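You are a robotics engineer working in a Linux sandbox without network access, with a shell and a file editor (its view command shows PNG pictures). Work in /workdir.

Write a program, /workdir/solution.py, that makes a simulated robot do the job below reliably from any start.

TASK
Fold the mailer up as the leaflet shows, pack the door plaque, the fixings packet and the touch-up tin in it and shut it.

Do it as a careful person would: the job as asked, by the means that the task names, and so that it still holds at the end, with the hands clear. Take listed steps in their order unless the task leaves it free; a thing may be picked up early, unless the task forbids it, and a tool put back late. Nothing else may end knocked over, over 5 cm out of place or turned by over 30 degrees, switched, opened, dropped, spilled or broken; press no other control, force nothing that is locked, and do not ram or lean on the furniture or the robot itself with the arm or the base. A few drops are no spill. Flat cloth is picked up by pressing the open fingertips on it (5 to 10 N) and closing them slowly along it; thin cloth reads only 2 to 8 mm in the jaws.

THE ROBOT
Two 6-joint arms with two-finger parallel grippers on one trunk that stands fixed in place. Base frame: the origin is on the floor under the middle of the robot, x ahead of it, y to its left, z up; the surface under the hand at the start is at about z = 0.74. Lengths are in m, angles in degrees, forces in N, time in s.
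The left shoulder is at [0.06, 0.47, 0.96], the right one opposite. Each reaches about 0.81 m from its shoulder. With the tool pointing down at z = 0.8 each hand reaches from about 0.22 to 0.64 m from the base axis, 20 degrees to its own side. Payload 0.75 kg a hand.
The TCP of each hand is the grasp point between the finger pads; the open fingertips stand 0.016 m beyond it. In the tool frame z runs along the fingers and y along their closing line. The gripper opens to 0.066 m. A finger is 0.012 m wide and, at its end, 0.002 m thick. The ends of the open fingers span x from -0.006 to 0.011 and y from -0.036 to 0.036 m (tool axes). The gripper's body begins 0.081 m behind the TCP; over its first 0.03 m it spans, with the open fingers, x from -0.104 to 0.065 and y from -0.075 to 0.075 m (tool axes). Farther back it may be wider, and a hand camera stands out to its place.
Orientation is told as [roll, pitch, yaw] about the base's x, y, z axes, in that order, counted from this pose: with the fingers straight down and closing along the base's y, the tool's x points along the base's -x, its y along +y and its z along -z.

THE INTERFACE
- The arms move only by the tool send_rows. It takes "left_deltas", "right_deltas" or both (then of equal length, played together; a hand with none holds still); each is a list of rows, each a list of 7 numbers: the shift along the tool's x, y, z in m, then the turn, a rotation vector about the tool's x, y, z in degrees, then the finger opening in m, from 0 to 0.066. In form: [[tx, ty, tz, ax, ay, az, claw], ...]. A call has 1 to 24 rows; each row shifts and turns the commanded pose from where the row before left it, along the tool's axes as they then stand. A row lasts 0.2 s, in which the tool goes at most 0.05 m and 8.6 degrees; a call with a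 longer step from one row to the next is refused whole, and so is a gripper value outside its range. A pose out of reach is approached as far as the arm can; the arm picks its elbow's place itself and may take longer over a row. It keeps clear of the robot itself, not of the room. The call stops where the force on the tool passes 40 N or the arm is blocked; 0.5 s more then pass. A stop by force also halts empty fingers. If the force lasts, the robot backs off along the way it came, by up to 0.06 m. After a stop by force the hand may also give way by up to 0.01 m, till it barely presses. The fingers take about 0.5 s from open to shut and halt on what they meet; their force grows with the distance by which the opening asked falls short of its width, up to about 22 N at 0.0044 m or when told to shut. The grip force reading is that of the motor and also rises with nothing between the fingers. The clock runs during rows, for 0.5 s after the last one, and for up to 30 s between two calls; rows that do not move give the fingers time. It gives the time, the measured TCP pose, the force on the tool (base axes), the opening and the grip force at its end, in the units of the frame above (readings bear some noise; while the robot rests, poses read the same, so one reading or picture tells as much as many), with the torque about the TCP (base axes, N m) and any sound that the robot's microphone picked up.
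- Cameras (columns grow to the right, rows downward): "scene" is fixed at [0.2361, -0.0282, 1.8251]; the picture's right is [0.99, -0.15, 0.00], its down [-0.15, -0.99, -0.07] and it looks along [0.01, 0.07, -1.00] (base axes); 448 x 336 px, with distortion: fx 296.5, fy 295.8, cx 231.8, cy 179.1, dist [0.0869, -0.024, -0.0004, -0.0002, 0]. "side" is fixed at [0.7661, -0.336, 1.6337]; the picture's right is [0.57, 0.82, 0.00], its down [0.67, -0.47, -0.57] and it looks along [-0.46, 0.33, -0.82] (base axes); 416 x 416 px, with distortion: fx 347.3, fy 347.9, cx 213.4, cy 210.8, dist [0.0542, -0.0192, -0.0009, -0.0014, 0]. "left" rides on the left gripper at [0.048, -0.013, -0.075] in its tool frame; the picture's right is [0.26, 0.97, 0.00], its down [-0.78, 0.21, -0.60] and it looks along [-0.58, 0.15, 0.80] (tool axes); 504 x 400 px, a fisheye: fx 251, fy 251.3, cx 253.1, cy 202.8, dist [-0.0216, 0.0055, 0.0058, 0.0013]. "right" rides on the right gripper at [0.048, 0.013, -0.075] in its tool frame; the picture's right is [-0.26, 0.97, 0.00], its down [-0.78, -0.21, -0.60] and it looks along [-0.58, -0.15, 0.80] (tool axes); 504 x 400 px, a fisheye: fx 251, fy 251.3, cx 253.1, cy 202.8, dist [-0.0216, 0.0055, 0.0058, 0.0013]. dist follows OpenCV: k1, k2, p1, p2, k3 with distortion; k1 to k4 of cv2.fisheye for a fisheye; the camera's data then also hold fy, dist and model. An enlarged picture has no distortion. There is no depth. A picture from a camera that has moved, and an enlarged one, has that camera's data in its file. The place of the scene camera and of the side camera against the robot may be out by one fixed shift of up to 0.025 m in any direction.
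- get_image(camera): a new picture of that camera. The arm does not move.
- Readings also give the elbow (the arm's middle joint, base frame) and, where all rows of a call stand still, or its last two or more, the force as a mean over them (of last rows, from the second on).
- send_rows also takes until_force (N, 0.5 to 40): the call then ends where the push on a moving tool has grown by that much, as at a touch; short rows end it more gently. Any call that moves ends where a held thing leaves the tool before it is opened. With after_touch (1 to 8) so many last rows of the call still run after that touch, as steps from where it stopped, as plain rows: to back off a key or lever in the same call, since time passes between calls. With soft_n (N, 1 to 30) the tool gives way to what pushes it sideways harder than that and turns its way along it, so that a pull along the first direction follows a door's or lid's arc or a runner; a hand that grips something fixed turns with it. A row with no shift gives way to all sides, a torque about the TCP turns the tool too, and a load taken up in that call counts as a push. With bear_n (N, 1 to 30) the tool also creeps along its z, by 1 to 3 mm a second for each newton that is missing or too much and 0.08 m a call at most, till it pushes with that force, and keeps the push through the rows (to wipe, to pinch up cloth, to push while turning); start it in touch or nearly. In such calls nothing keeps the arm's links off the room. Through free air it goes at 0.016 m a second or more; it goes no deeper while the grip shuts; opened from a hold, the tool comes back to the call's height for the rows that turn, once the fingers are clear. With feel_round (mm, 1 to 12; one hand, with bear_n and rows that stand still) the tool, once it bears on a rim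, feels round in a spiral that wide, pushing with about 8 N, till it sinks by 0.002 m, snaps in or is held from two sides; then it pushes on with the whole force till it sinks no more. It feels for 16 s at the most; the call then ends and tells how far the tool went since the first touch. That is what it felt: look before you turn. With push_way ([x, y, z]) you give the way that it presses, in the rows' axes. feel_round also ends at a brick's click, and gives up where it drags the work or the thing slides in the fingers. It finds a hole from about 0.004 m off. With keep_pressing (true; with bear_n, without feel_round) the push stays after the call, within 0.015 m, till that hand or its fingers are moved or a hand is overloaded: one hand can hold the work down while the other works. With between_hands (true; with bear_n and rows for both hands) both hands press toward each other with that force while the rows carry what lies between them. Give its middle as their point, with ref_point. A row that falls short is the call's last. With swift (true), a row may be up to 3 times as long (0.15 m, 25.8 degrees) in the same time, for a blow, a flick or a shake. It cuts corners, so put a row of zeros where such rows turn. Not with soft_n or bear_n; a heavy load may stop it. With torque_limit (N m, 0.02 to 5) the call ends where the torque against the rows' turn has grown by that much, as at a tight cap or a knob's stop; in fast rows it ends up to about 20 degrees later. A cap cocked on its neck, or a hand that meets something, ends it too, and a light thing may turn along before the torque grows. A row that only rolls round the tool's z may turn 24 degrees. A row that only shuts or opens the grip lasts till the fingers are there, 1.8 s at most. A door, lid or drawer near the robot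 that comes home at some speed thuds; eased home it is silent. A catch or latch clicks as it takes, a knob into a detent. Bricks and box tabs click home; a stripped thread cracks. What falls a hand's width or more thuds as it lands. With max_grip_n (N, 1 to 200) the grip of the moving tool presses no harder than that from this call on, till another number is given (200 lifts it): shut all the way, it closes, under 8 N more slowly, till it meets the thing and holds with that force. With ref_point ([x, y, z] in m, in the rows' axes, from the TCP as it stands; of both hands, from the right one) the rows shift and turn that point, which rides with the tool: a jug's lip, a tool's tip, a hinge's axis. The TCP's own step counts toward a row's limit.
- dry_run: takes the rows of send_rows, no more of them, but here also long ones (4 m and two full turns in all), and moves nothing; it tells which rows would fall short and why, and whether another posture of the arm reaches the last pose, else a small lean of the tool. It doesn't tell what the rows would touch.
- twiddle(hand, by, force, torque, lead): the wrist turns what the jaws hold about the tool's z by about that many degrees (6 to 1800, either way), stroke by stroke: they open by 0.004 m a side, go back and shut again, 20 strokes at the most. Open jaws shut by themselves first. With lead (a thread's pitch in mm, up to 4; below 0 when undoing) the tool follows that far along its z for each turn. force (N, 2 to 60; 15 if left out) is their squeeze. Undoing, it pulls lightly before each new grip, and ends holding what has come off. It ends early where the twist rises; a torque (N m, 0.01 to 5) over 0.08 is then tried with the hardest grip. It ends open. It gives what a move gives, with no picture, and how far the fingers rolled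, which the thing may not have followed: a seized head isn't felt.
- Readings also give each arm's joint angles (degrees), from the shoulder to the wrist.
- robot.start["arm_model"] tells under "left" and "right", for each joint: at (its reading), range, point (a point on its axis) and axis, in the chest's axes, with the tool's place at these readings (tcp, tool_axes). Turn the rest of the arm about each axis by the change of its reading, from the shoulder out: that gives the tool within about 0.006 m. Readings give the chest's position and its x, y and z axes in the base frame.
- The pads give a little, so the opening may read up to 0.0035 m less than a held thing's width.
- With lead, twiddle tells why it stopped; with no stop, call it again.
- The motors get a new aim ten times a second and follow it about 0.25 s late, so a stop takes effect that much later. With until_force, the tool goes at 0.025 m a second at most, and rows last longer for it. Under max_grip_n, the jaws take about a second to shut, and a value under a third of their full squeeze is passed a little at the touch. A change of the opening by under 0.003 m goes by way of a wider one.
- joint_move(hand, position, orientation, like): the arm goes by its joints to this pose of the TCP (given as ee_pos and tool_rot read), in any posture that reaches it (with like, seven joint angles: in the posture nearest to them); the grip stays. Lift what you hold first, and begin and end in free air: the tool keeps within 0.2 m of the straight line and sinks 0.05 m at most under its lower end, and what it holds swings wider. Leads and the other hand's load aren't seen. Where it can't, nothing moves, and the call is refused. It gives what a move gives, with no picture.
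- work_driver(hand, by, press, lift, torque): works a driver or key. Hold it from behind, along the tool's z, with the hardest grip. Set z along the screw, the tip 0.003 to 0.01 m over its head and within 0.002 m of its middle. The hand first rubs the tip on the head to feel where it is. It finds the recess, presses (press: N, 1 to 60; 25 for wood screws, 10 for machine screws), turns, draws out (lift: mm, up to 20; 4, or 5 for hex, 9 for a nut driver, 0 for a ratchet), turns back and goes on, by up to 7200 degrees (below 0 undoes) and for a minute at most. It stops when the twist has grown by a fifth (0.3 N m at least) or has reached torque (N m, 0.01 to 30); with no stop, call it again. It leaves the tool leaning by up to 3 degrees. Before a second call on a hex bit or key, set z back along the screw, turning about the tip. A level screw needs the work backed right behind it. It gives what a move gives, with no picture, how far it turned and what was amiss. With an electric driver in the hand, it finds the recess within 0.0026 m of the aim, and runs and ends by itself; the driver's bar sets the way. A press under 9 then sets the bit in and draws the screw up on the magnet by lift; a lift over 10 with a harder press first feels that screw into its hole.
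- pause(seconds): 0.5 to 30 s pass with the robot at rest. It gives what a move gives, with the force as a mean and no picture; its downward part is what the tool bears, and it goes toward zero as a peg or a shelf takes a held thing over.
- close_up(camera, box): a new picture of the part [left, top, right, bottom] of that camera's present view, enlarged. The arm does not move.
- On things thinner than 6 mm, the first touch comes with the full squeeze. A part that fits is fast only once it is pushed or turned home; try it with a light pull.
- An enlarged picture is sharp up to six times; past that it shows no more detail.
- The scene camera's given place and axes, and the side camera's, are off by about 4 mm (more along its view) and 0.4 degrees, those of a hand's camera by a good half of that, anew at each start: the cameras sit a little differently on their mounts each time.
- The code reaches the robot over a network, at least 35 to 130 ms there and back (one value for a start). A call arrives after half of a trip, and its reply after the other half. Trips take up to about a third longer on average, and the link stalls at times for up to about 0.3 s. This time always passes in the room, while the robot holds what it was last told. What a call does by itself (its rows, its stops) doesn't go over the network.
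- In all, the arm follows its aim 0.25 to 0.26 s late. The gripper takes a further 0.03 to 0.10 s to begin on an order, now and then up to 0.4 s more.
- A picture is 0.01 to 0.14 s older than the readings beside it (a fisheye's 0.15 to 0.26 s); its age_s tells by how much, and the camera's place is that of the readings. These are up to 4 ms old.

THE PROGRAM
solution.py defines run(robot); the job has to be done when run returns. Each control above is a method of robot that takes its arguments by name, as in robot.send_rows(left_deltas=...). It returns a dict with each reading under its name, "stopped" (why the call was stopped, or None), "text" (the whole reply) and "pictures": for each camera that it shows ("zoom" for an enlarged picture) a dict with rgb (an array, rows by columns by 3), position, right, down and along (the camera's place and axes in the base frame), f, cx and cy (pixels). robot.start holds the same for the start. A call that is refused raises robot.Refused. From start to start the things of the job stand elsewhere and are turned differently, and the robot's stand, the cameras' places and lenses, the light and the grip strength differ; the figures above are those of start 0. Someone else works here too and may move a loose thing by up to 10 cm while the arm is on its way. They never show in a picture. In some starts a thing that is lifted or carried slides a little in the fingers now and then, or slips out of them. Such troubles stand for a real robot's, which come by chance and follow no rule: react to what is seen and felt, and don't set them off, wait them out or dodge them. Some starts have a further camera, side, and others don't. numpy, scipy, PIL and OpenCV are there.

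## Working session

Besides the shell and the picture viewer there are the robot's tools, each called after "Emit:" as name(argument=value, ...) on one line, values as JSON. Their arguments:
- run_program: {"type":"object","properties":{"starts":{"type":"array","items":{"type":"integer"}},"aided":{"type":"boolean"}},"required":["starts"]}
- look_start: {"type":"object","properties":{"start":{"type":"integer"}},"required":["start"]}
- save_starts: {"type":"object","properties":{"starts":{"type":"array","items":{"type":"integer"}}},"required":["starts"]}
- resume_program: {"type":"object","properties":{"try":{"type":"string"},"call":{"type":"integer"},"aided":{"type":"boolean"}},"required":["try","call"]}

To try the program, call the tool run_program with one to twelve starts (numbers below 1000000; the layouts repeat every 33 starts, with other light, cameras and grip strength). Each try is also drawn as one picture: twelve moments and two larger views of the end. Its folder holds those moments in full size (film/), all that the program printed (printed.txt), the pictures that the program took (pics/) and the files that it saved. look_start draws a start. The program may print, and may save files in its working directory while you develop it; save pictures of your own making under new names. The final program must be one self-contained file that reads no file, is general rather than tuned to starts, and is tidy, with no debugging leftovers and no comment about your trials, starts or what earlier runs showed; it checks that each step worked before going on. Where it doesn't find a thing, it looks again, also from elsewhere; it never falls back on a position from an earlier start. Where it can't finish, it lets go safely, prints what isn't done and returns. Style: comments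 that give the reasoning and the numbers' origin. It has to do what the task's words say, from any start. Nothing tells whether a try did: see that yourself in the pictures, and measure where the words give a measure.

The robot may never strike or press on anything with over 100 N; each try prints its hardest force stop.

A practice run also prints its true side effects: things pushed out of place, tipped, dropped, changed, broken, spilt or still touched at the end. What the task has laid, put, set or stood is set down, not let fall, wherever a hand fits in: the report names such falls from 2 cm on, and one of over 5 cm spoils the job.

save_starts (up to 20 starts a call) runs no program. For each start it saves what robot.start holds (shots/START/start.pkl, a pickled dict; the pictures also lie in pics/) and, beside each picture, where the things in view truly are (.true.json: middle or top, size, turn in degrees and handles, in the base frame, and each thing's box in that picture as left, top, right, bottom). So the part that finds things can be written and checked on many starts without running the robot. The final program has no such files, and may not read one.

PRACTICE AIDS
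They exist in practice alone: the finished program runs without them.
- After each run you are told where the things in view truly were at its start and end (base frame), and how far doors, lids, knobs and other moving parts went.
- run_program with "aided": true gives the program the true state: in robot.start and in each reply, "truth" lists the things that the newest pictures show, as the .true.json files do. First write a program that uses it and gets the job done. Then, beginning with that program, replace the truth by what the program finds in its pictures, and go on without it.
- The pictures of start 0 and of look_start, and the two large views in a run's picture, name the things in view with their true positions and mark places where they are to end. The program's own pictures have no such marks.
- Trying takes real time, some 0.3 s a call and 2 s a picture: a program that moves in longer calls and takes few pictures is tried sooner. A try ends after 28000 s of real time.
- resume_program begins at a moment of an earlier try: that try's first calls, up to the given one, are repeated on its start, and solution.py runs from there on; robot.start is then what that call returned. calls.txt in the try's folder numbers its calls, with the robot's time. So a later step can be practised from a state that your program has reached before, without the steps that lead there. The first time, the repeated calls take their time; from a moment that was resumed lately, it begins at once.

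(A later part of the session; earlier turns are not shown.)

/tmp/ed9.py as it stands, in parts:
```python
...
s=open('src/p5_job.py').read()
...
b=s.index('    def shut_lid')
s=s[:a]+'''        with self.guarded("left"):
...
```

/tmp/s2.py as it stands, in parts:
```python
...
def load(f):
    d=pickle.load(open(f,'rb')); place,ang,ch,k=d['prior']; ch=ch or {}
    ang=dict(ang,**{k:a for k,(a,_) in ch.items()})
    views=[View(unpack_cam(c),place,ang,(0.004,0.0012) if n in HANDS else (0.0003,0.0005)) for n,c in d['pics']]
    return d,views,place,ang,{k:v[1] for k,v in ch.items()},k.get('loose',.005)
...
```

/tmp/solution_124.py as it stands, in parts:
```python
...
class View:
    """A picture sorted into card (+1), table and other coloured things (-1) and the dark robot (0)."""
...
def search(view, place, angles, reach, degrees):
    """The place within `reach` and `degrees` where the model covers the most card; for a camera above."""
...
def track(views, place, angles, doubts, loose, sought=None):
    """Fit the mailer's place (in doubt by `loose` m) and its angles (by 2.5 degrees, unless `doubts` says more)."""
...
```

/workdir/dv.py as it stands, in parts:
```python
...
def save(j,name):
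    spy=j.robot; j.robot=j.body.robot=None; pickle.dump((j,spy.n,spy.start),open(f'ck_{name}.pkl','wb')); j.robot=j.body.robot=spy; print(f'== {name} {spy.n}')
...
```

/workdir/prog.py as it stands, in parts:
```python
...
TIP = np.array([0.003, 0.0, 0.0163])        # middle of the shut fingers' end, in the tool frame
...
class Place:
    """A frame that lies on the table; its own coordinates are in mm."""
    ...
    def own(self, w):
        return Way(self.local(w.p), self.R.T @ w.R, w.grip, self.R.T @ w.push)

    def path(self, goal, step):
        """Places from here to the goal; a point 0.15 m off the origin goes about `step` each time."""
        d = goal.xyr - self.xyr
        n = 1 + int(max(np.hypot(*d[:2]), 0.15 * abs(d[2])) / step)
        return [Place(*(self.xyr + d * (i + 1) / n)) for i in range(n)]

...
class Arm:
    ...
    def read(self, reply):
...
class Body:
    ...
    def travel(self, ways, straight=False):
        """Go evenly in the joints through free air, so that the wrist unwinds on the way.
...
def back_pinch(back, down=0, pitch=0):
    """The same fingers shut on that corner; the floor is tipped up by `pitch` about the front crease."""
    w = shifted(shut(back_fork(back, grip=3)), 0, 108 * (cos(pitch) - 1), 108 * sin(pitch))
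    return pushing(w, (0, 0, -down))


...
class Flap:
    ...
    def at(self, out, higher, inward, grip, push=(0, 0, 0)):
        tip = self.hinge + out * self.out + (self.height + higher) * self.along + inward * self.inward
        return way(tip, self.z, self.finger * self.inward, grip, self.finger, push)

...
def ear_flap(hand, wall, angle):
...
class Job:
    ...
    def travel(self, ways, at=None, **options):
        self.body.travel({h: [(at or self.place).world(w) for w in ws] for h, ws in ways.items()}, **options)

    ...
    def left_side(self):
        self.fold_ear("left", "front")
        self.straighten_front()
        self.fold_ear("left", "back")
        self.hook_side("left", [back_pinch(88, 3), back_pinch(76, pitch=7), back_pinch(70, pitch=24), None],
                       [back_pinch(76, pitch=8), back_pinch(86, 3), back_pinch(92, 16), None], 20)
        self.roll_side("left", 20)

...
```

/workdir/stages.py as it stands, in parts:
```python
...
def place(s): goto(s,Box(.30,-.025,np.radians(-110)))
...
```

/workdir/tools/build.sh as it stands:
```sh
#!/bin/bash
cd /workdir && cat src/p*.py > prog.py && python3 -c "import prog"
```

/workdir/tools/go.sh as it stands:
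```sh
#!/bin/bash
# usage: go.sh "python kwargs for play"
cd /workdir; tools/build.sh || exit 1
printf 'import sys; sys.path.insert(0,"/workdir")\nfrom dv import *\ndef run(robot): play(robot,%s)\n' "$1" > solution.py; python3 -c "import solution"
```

View /workdir/view/b.png

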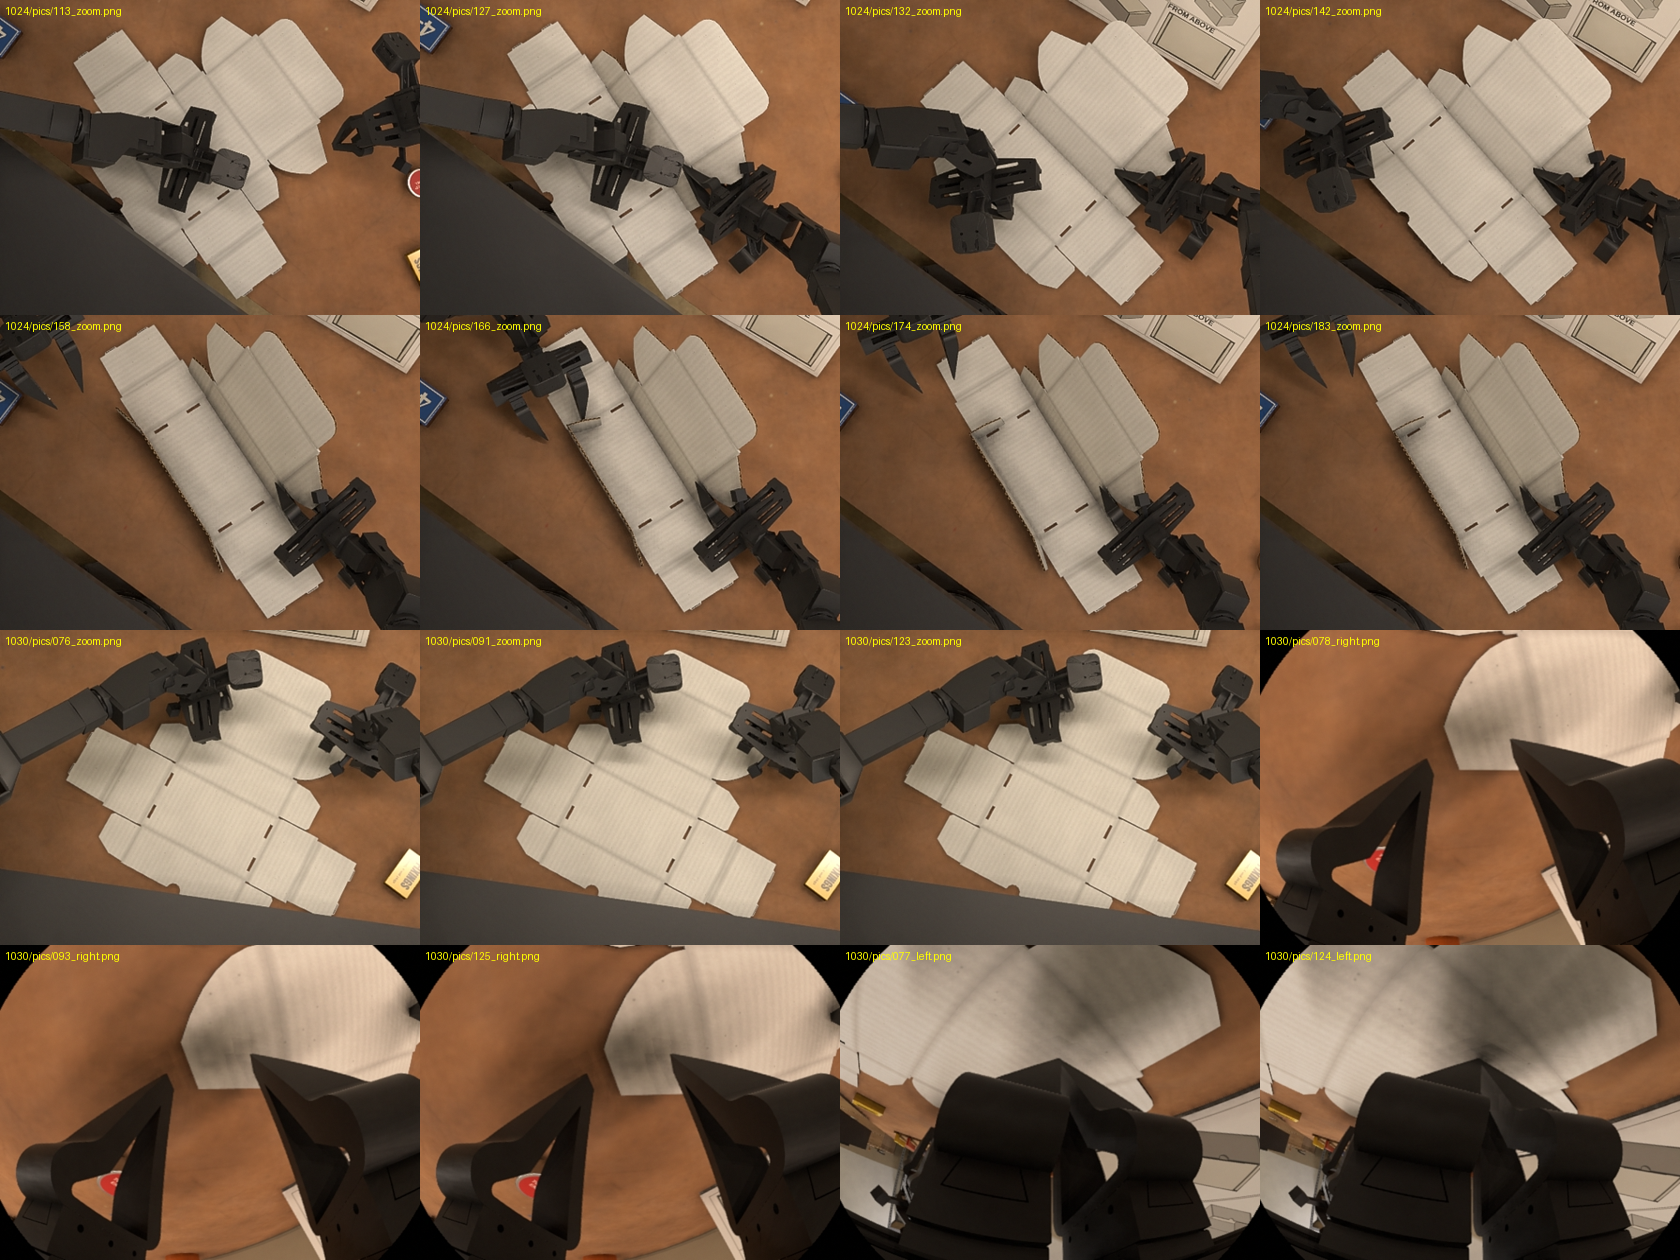

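```bash
cd /workdir; for f in runs/11[0-5]_*/log.txt; do n=$(grep -c "pry_wing:.*Rw=" $f); [ $n -gt 1 ] && echo $f $(grep -o "pry_wing:.*Rw=[0-9]*" $f | grep -o "Rw=[0-9]*"); done
python3 - <<'E'
import sys,glob,pickle,numpy as np; sys.path.insert(0,'/workdir')
import dv
o=[]
for d in sorted(glob.glob('runs/11[2-5]_*')):
    r=[]
    for f in sorted(glob.glob(d+'/look*.pkl'))[8:26]:
        x=pickle.load(open(f,'rb'))
        if x['where'].split(':')[0] in('raise_front','fold_ear','straighten_front') and x['angles'].get('left outer',0)<5: r.append(x['place'].xyr*[1000,1000,57.3])
    if r: o.append(np.r_[r[0],r[-1]])
o=np.array(o); print(len(o)); print(np.round(np.percentile(o,[0,10,50,90,100],axis=0)))
E
cat > /tmp/e6.py <<'E'
import sys; sys.path.insert(0,'/workdir')
from dry2 import *
class Q(Dry):
    def send(s,plan,free=False):
        s.body.clicks+=1
        for h in plan:
            a=s.arm[h]; s.m=min(s.m,min(np.degrees(min((q-a.limits[:,0]).min(),(a.limits[:,1]-q).min())) for q,_,_ in plan[h])); a.goal_q,a.grip,a.push=plan[h][-1]; a.q=a.goal_q; a.opening=max(a.grip,.002)
for x in (.385,.40,.415):
    o=[]
    for yaw in (-90,-97,-101,-105,-109):
        j=Q(); j.m=99; j.body.error=lambda h:np.zeros(3); j.place=Place(x,.005,np.radians(yaw)); j.angle=dict(front=86,back=88)
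        try:
            j.travel({'right':[back_pinch(92,14)],'left':[ear_flap("left", "front", 86).at(100, 50, -10, 40)]}); j.left_side(); o.append(round(j.m))
        except Trouble as e: o.append('X')
    print(x,o)
E
python3 /tmp/e6.py
tools/go.sh "last='pry_wing',verbose='pry_wing',hands='LR',finger=-1,keys='Rw'"
```

```text
runs/110_start30/log.txt Rw=0 Rw=11
runs/110_start50/log.txt Rw=4 Rw=14
runs/110_start61/log.txt Rw=0 Rw=0 Rw=2 Rw=18
runs/111_start76/log.txt Rw=5 Rw=12
runs/111_start84/log.txt Rw=6 Rw=14
runs/112_start77/log.txt Rw=6 Rw=14
runs/112_start90/log.txt Rw=6 Rw=10
runs/112_start92/log.txt Rw=0 Rw=0 Rw=0 Rw=3 Rw=7
runs/113_start105/log.txt Rw=0 Rw=8
runs/115_start110/log.txt Rw=5 Rw=14
runs/115_start117/log.txt Rw=0 Rw=9
runs/115_start121/log.txt Rw=0 Rw=9
36
[[ 389.    0. -102.  385.   -0. -101.]
 [ 392.    5. -101.  388.    3. -100.]
 [ 397.    9.  -98.  394.    8.  -97.]
 [ 403.   12.  -97.  402.   11.  -95.]
 [ 406.   15.  -96.  407.   15.  -94.]]
0.385 [19, 19, 16, 13, 9]
0.4 [22, 17, 14, 10, 6]
0.415 [20, 15, 12, 8, 2]
```

Emit:
run_program(starts=[1030], aided=true)

```text
start 1030: the program ran to its end; ended at 81 s after 63 calls; force stops 0; side effects: mailer lid is still touched; picture: runs/125_start1030/film.png
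truly, at the start (base frame, m): mailer middle [0.28, -0.018, 0.741], turned -79.0 degrees; door plaque middle [0.461, 0.282, 0.748], turned 5.0 degrees; mailer inside top [0.284, -0.018, 0.743], turned -79.0 degrees; fixings packet middle [0.263, -0.335, 0.748], turned 150.0 degrees; touch-up tin middle [0.466, -0.322, 0.748], turned -9.0 degrees; mailer left back ear middle [0.341, 0.11, 0.741], turned to 0.0 degrees (shut 90.0, open 0.0); mailer left outer wall middle [0.255, 0.105, 0.741], turned to -0.0 degrees (shut 90.0, open 0.0); mailer back wall middle [0.365, -0.001, 0.741], turned to -0.0 degrees (shut 90.0, open 0.0); mailer left lid wing middle [0.427, 0.119, 0.741], turned to 0.0 degrees (shut 90.0, open 0.0); mailer left wall top middle [0.248, 0.14, 0.741], turned to 0.0 degrees (shut 90.0, open 0.0); mailer left inner wall middle [0.241, 0.175, 0.741], turned to 0.0 degrees (shut 90.0, open 0.0); mailer lid middle [0.448, 0.015, 0.741], turned to -0.0 degrees (shut 90.0, open 0.0); mailer left front ear middle [0.174, 0.076, 0.741], turned to -0.0 degrees (shut 90.0, open 0.0); mailer front wall middle [0.195, -0.035, 0.741], turned to 0.0 degrees (shut 90.0, open 0.0); mailer right inner wall middle [0.319, -0.212, 0.741], turned to 0.0 degrees (shut 90.0, open 0.0); mailer tuck flap middle [0.528, 0.031, 0.741], turned to -0.0 degrees (shut 90.0, open 0.0)
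truly, at the end (base frame, m): mailer middle [0.301, -0.026, 0.742], turned -110.0 degrees; door plaque middle [0.305, 0.362, 0.748], turned 31.0 degrees; mailer inside top [0.305, -0.028, 0.743], turned -110.0 degrees; fixings packet middle [0.263, -0.335, 0.748], turned 150.0 degrees; touch-up tin middle [0.466, -0.322, 0.748], turned -9.0 degrees; mailer right lid wing middle [0.425, -0.185, 0.745], turned to 7.2 degrees (shut 90.0, open 0.0); mailer left lid wing middle [0.499, 0.014, 0.742], turned to 0.2 degrees (shut 90.0, open 0.0); mailer lid middle [0.462, -0.086, 0.741], turned to 0.0 degrees (shut 90.0, open 0.0); mailer tuck flap middle [0.538, -0.114, 0.741], turned to 0.1 degrees (shut 90.0, open 0.0); mailer back wall middle [0.383, -0.056, 0.741], turned to -0.1 degrees (shut 90.0, open 0.0); mailer right back ear middle [0.342, -0.163, 0.742], turned to 0.1 degrees (shut 90.0, open 0.0); mailer left back ear middle [0.42, 0.051, 0.742], turned to 0.2 degrees (shut 90.0, open 0.0); mailer right outer wall middle [0.258, -0.145, 0.742], turned to -0.0 degrees (shut 90.0, open 0.0); mailer right wall top middle [0.245, -0.178, 0.742], turned to 0.2 degrees (shut 90.0, open 0.0); mailer left outer wall middle [0.345, 0.092, 0.742], turned to 0.0 degrees (shut 90.0, open 0.0); mailer right inner wall middle [0.233, -0.211, 0.742], turned to -0.0 degrees (shut 90.0, open 0.0)
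truly, parts that move: mailer left back ear turns from 90 (shut) to 0 (open) degrees: 0 at the start, 0 to 0.2 on the way, 0.2 at the end; mailer left outer wall turns from 90 (shut) to 0 (open) degrees: -0 at the start, -0 to -0 on the way, 0 at the end; mailer back wall turns from 90 (shut) to 0 (open) degrees: -0 at the start, -0.1 to -0 on the way, -0.1 at the end; mailer left lid wing turns from 90 (shut) to 0 (open) degrees: 0 at the start, 0 to 0.2 on the way, 0.2 at the end; mailer left wall top turns from 90 (shut) to 0 (open) degrees: 0 at the start, 0 to 0.8 on the way, 0.8 at the end; mailer left inner wall turns from 90 (shut) to 0 (open) degrees: 0 at the start, -0.1 to 0 on the way, -0.1 at the end; mailer lid turns from 90 (shut) to 0 (open) degrees: -0 at the start, -0 to -0 on the way, 0 at the end; mailer left front ear turns from 90 (shut) to 0 (open) degrees: -0 at the start, -0 to 0.1 on the way, 0.1 at the end
ok
```

```bash
cd /workdir; d=$(ls -d runs/*_start1030 | tail -1); echo $d; grep -A3 "^gauge" $d/log.txt | head -3; grep "pry_wing\|FAILED" $d/log.txt | cut -c1-190 | sed -E 's/ +/ /g' | head -48
```

```text
runs/125_start1030
gauge [ 1.2 -2.7 -0.3] scene [ 0.  -0.4 -0.1 -2.1 -2.8  9. ]
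  left [-2.4 -0.7  0.7  7.8 -1.4  1. ] [0.3 0.5 1.4]
  right [-0.  -0.2 -0.  -0.9 -0.7  2.9] [-4.2  1.1 -1.8]
 pry_wing:1529 66s L[-50.3 170.3 19.6] e[0,-5,-10] g0.0 F[-12,-25,5] R[148.3 178.9 31.5] e[2,0,2] g40.0 F[-1,1,5] Rw=0 [301,-26]-111.0
#10 pry_wing:1530 66s moved[1,0,0] err[ 0.2 0.5 -0. ] sh0.78/178
 pry_wing:1531 68s L[-48.6 175.3 11.9] e[1,-1,-2] g0.0 F[-12,-25,5] R[148.9 178.5 12.9] e[3,0,1] g40.0 F[-2,2,6] Rw=0 [301,-26]-111.0
 pry_wing:1532 69s L[-49.2 177.7 12.7] e[1,2,-1] g0.0 F[12,22,-8] R[147.4 179. 9.3] e[1,0,-3] g40.0 F[10,-6,6] Rw=0 [301,-26]-111.0
 pry_wing:1532 70s L[-51.2 176.6 14.6] e[-1,1,1] g0.0 F[13,30,-7] R[144.9 177.9 12.2] e[-2,-1,0] g40.0 F[0,0,-10] Rw=0 [301,-26]-111.0
 pry_wing:1532 71s L[-50.3 171.8 7.8] e[0,-4,-6] g0.0 F[6,11,2] R[144.5 178.2 14.5] e[-2,-1,2] g40.0 F[-12,7,-7] Rw=0 [301,-26]-111.0
 pry_wing:1532 72s L[-49.4 170.2 9.5] e[1,-5,-4] g0.0 F[-13,-25,5] R[148.1 177.7 8.5] e[2,-1,-4] g40.0 F[7,-6,5] Rw=0 [301,-26]-111.0
 pry_wing:1533 74s L[-48.9 174.1 5.7] e[1,-2,0] g0.0 F[4,6,20] R[148.2 177.7 8.2] e[2,-1,-4] g40.0 F[6,-5,3] Rw=0 [301,-26]-111.0
 pry_wing:1535 76s L[-49. 174.1 5.6] e[1,-2,0] g0.0 F[2,2,20] R[149.8 177.8 0. ] e[4,-1,0] g40.9 F[11,-6,17] Rw=0 [301,-26]-111.0
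 pry_wing:1536 77s L[-49.8 174.3 5.4] e[0,-2,-1] g0.0 F[1,1,22] R[134.5 176.7 0.1] e[-2,-2,0] g41.7 F[25,-11,13] Rw=0 [301,-26]-111.0
 pry_wing:1537 79s L[-50.5 174.3 5.6] e[0,-2,0] g0.0 F[1,5,23] R[129.3 177.7 22.5] e[-1,-1,-2] g41.1 F[11,-1,-7] Rw=23.6 [301,-26]-110.0
 pry_wing:1538 80s L[-50.6 174.4 5.7] e[-1,-1,0] g0.0 F[1,3,22] R[146.6 179.2 14.4] e[-1,0,0] g40.1 F[-12,9,-8] Rw=7.2 [301,-26]-110.0
#11 pry_wing:1539 80s moved[0,0,1] err[0.1 0.3 0. ] Rw=7(+0) sh0.80/161
== pry_wing 63
```

```bash
cd /workdir; cat > solution.py <<'E'
import sys; sys.path.insert(0,"/workdir")
from dv import *
def run(robot):
    j,n,start=pickle.load(open('/workdir/runs/125_start1030/ck_pry_wing.pkl','rb'))
    s=robot.start
    for h,a in j.arm.items():
        a.read(s); p=j.place.own(a.pose)
        print(h,p.p+p.R@(1000*TIP+[0,-p.grip*500,0]),p.grip,np.array(s[h+'_wrist_force'])@j.place.R)
    r=robot.close_up(camera='right',box=[190,90,390,250])
    print([(t['name'],t['centre'],t.get('now')) for t in r['truth'] if 'right lid' in t['name']])
E
grep -c "pry_wing:.* R\[" runs/110_start30/log.txt runs/110_start61/log.txt runs/112_start92/log.txt runs/113_start105/log.txt runs/115_start117/log.txt runs/115_start121/log.txt
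```

```text
runs/110_start30/log.txt:0
runs/110_start61/log.txt:0
runs/112_start92/log.txt:0
runs/113_start105/log.txt:0
runs/115_start117/log.txt:0
runs/115_start121/log.txt:0
```

Emit:
resume_program(try="124_start1030", call=72, aided=true)

```text
start 1030: the program ran to its end; ended at 95 s after 1 calls; force stops 0; side effects: mailer lid is still touched; mailer right dust is still touched; picture: runs/126_start1030/film.png
truly, at the start (base frame, m): mailer middle [0.28, -0.018, 0.741], turned -79.0 degrees; door plaque middle [0.461, 0.282, 0.748], turned 5.0 degrees; mailer inside top [0.284, -0.018, 0.743], turned -79.0 degrees; fixings packet middle [0.263, -0.335, 0.748], turned 150.0 degrees; touch-up tin middle [0.466, -0.322, 0.748], turned -9.0 degrees; mailer left back ear middle [0.341, 0.11, 0.741], turned to 0.0 degrees (shut 90.0, open 0.0); mailer left outer wall middle [0.255, 0.105, 0.741], turned to -0.0 degrees (shut 90.0, open 0.0); mailer back wall middle [0.365, -0.001, 0.741], turned to -0.0 degrees (shut 90.0, open 0.0); mailer left lid wing middle [0.427, 0.119, 0.741], turned to 0.0 degrees (shut 90.0, open 0.0); mailer left wall top middle [0.248, 0.14, 0.741], turned to 0.0 degrees (shut 90.0, open 0.0); mailer left inner wall middle [0.241, 0.175, 0.741], turned to 0.0 degrees (shut 90.0, open 0.0); mailer lid middle [0.448, 0.015, 0.741], turned to -0.0 degrees (shut 90.0, open 0.0); mailer left front ear middle [0.174, 0.076, 0.741], turned to -0.0 degrees (shut 90.0, open 0.0); mailer front wall middle [0.195, -0.035, 0.741], turned to 0.0 degrees (shut 90.0, open 0.0); mailer right inner wall middle [0.319, -0.212, 0.741], turned to 0.0 degrees (shut 90.0, open 0.0); mailer tuck flap middle [0.528, 0.031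, 0.741], turned to -0.0 degrees (shut 90.0, open 0.0)
truly, at the end (base frame, m): mailer middle [0.301, -0.027, 0.742], turned -110.0 degrees; door plaque middle [0.3, 0.36, 0.748], turned 30.0 degrees; mailer inside top [0.305, -0.028, 0.743], turned -110.0 degrees; fixings packet middle [0.263, -0.335, 0.748], turned 150.0 degrees; touch-up tin middle [0.466, -0.322, 0.748], turned -9.0 degrees; mailer right lid wing middle [0.426, -0.185, 0.742], turned to 0.3 degrees (shut 90.0, open 0.0); mailer left lid wing middle [0.498, 0.015, 0.741], turned to 0.2 degrees (shut 90.0, open 0.0); mailer lid middle [0.462, -0.085, 0.741], turned to 0.0 degrees (shut 90.0, open 0.0); mailer tuck flap middle [0.538, -0.113, 0.741], turned to 0.1 degrees (shut 90.0, open 0.0); mailer right back ear middle [0.342, -0.163, 0.742], turned to 0.0 degrees (shut 90.0, open 0.0); mailer back wall middle [0.382, -0.056, 0.741], turned to -0.1 degrees (shut 90.0, open 0.0); mailer left back ear middle [0.419, 0.051, 0.742], turned to 0.2 degrees (shut 90.0, open 0.0); mailer right outer wall middle [0.258, -0.145, 0.742], turned to -0.0 degrees (shut 90.0, open 0.0); mailer right wall top middle [0.246, -0.179, 0.742], turned to 0.2 degrees (shut 90.0, open 0.0); mailer left outer wall middle [0.344, 0.092, 0.741], turned to 0.0 degrees (shut 90.0, open 0.0); mailer right inner wall middle [0.234, -0.212, 0.742], turned to 0.0 degrees (shut 90.0, open 0.0)
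truly, parts that move: mailer left back ear turns from 90 (shut) to 0 (open) degrees: 0 at the start, 0 to 0.2 on the way, 0.2 at the end; mailer left outer wall turns from 90 (shut) to 0 (open) degrees: -0 at the start, -0 to -0 on the way, 0 at the end; mailer back wall turns from 90 (shut) to 0 (open) degrees: -0 at the start, -0.1 to -0 on the way, -0.1 at the end; mailer left lid wing turns from 90 (shut) to 0 (open) degrees: 0 at the start, 0 to 0.2 on the way, 0.2 at the end; mailer left wall top turns from 90 (shut) to 0 (open) degrees: 0 at the start, 0 to 0.7 on the way, 0.7 at the end; mailer left inner wall turns from 90 (shut) to 0 (open) degrees: 0 at the start, -0.1 to 0 on the way, -0.1 at the end; mailer lid turns from 90 (shut) to 0 (open) degrees: -0 at the start, -0 to -0 on the way, 0 at the end; mailer left front ear turns from 90 (shut) to 0 (open) degrees: -0 at the start, -0 to 0.1 on the way, 0.1 at the end
left [-51.2 176.4   5.6] 0.0002 [ 5.5 11.  19.7]
right [134.6 179.1   1.5] 0.0415 [22.9 -8.9  4.2]
[('mailer right lid wing', [0.426, -0.185, 0.742], 0.3)]
```

```bash
cd /workdir; cp /tmp/solution_124.py solution.py; python3 - <<'E'
import sys,glob,pickle,numpy as np; sys.path.insert(0,'/workdir')
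from dv import *
import json
from PIL import Image
# where did the mailer stand in the last pictures of 1024?
d='runs/124_start1024/pics/'
for n,ang in (('132',dict(back=61)),('142',dict(back=62,front=30)),('158',dict(back=88,front=86)),('174',dict(back=88,front=82,**{'left front ear':90})),('183',dict(back=88,front=86,**{'left front ear':90}))):
    c=json.load(open(d+n+'_zoom.json')); c={k:(np.array(v) if isinstance(v,list) else v) for k,v in c.items()}; c['rgb']=np.array(Image.open(d+n+'_zoom.png').convert('RGB'))
    p=Place(.4,.01,np.radians(-100)); v=View(c,p,ang,(.0003,.0005)); f=track([v],search(v,p,ang,.05,20),ang,{k:4 for k in ang},.005)
    print(n,f.place.xyr*[1000,1000,57.3],round(f.share,2),{k:round(a) for k,a in f.angles.items()})
E
```

```text
132 [ 403.7   20.  -100.4] 0.61 {'back': 42}
142 [ 400.9   22.2 -104.1] 0.64 {'back': 42, 'front': 30}
158 [ 406.8   22.8 -112. ] 0.57 {'back': 69, 'front': 86}
174 [ 412.4   21.1 -113.6] 0.61 {'back': 69, 'front': 83, 'left front ear': 92}
183 [ 412.8   22.1 -113.8] 0.66 {'back': 69, 'front': 89, 'left front ear': 92}
```

```bash
cd /workdir; grep -ho "pinch_back:.* back=[0-9]*([-+0-9]*)" runs/11[2-5]_*/log.txt | grep -o "back=[0-9]*([-+0-9]*)$" | sort | uniq -c | tr '\n' ' '; echo; grep -ho "raise_front:.* back=[0-9]*([-+0-9]*)" runs/11[2-5]_*/log.txt | grep -o "back=[0-9]*([-+0-9]*)$" | sort | uniq -c | tr '\n' ' '; python3 - <<'E'
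from PIL import Image, ImageDraw
import glob
W,H=420,330
im=Image.new('RGB',(W*4,H*3))
d='runs/124_start1024/pics/'
a=[d+n+'.png' for n in('115_right','129_right','134_right','160_right','114_left','143_left','159_left','184_left')]+['runs/121_start1020/pics/'+n+'.png' for n in ('156_right','166_right','185_right','184_left')]
for i,n in enumerate(a):
    p=Image.open(n).convert('RGB').resize((W,H))
    ImageDraw.Draw(p).text((5,5),n[14:],fill=(255,255,0))
    im.paste(p,(W*(i%4),H*(i//4)))
im.save('view/b.png')
E
```

```text
      3 back=55(+1)       8 back=56(+0)      11 back=56(+1)       4 back=57(+0)       4 back=57(+1)       2 back=57(-0)       2 back=58(+1)       1 back=58(-0)       1 back=58(-2) 
      1 back=86(-0)       1 back=87(+0)       1 back=87(-0)       2 back=87(-1)       1 back=88(+0)       7 back=88(-0)       3 back=88(-1)       2 back=89(+0)       8 back=89(-0)       4 back=89(-1)       1 back=90(+0)       4 back=90(-0)       1 back=90(-1) 
```

View /workdir/view/b.png

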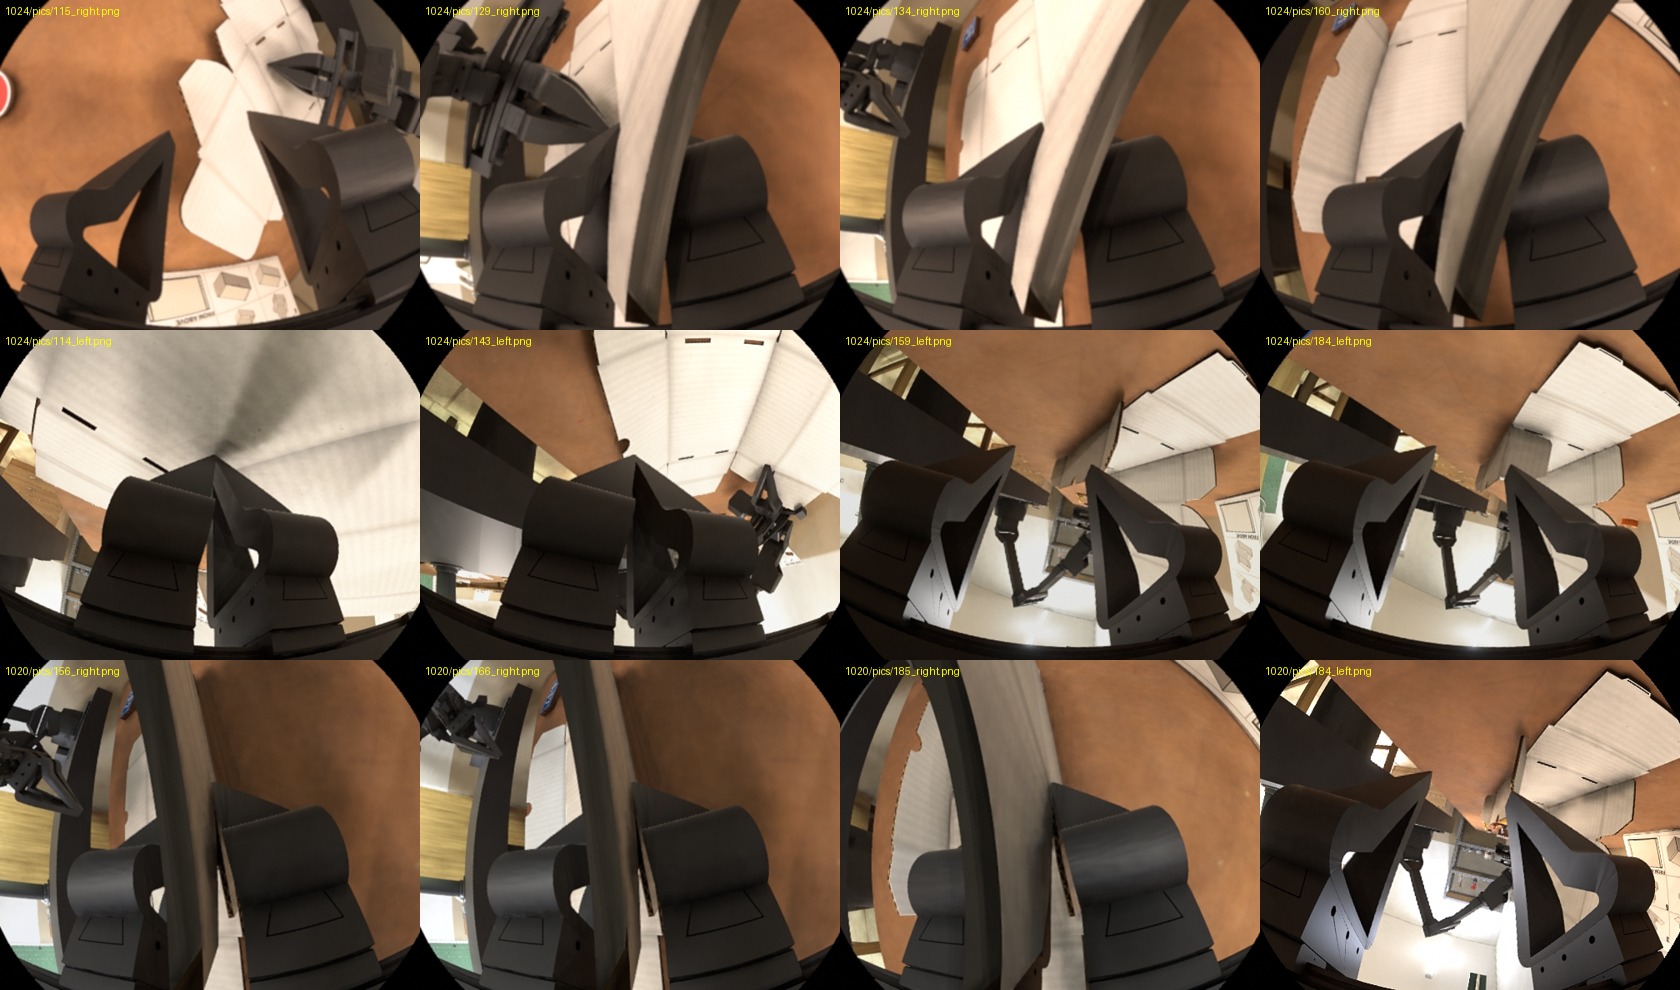

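```bash
cd /workdir; python3 - <<'E'
from PIL import Image, ImageDraw
W,H=560,420
im=Image.new('RGB',(W*3,H*2))
def crop(f,b):
    p=Image.open(f).convert('RGB'); w,h=p.size; return p.crop((int(b[0]*w),int(b[1]*h),int(b[2]*w),int(b[3]*h))).resize((W,H),Image.LANCZOS)
d='runs/124_start1024/pics/'; e='runs/121_start1020/pics/'
for i,(f,b) in enumerate([(d+'127_zoom.png',(.45,.25,.95,.8)),(d+'132_zoom.png',(.45,.25,.95,.8)),(d+'143_left.png',(.6,.25,1,.75)),(e+'154_zoom.png',(.45,.25,.95,.8)),(e+'164_zoom.png',(.45,.25,.95,.8)),(e+'165_left.png',(.6,.25,1,.75))]):
    im.paste(crop(f,b),(W*(i%3),H*(i//3)))
im.save('view/b.png')
E
sed -n 88,118p runs/124_start1024/calls.txt | paste - - - -; grep -h "pinch_back\|lift_back" runs/115_start1[01]*/log.txt | cut -c1-150 | head -16
```

```text
88 131.2 s send_rows	89 136.7 s send_rows	90 138.1 s send_rows	91 141.3 s send_rows
92 141.4 s close_up	93 141.6 s get_image	94 141.7 s get_image	95 147.9 s send_rows
96 149.5 s send_rows	97 150.9 s send_rows	98 151.9 s send_rows	99 152.9 s send_rows
100 154.0 s send_rows	101 155.0 s send_rows	102 157.0 s send_rows	103 161.7 s send_rows
104 161.8 s close_up	105 161.9 s get_image	106 162.0 s get_image	107 167.1 s send_rows
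108 169.9 s send_rows	109 170.0 s close_up	110 170.1 s get_image	111 170.3 s get_image
112 172.6 s send_rows	113 175.0 s send_rows	114 180.4 s send_rows	115 183.8 s send_rows
116 187.6 s send_rows	117 187.7 s close_up	118 187.8 s get_image	
#14 lift_back:1534 142s moved[0,1,0] err[ 0.1  0.4 -0.1] back=25(+0) Rw=10(+0) lid=0(+1) sh0.99/238@1,0
== lift_back 100
#15 pinch_back:1548 162s moved[-1,0,-1] err[ 0.1  0.3 -0.1] Rw=15(-7) back=57(+0) lid=-21(+1) sh0.96/167@-20,0
== pinch_back 112
#20 lift_back:1534 184s moved[0,0,0] err[-0.2  0.6 -0. ] back=24(-0) Rw=14(+0) lid=0(+1) sh1.00/238@1,0
== lift_back 127
#21 pinch_back:1548 204s moved[0,-1,0] err[ 0.2  0.4 -0.1] Rw=3(-1) back=57(+1) lid=-6(-0) sh0.97/136@-6,0
== pinch_back 139
#14 lift_back:1534 124s moved[-1,-2,0] err[0.3 0.2 0. ] back=24(-0) Rw=8(+0) lid=0(+1) sh0.98/226@1,0
== lift_back 91
#15 pinch_back:1548 142s moved[0,0,-1] err[ 0.6  0.5 -0. ] Rw=-2(-1) back=56(+1) lid=-6(+0) sh0.96/139@-6,0
== pinch_back 101
#13 lift_back:1534 148s moved[0,0,0] err[-0.5  0.1 -0. ] back=26(-1) Rw=9(+0) lid=1(+1) sh0.99/235@2,0
== lift_back 100
#14 pinch_back:1548 168s moved[0,1,-1] err[-0.3  0.  -0.1] Rw=16(-8) back=57(+1) lid=-21(+1) sh0.96/175@-21,0
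== pinch_back 112
```

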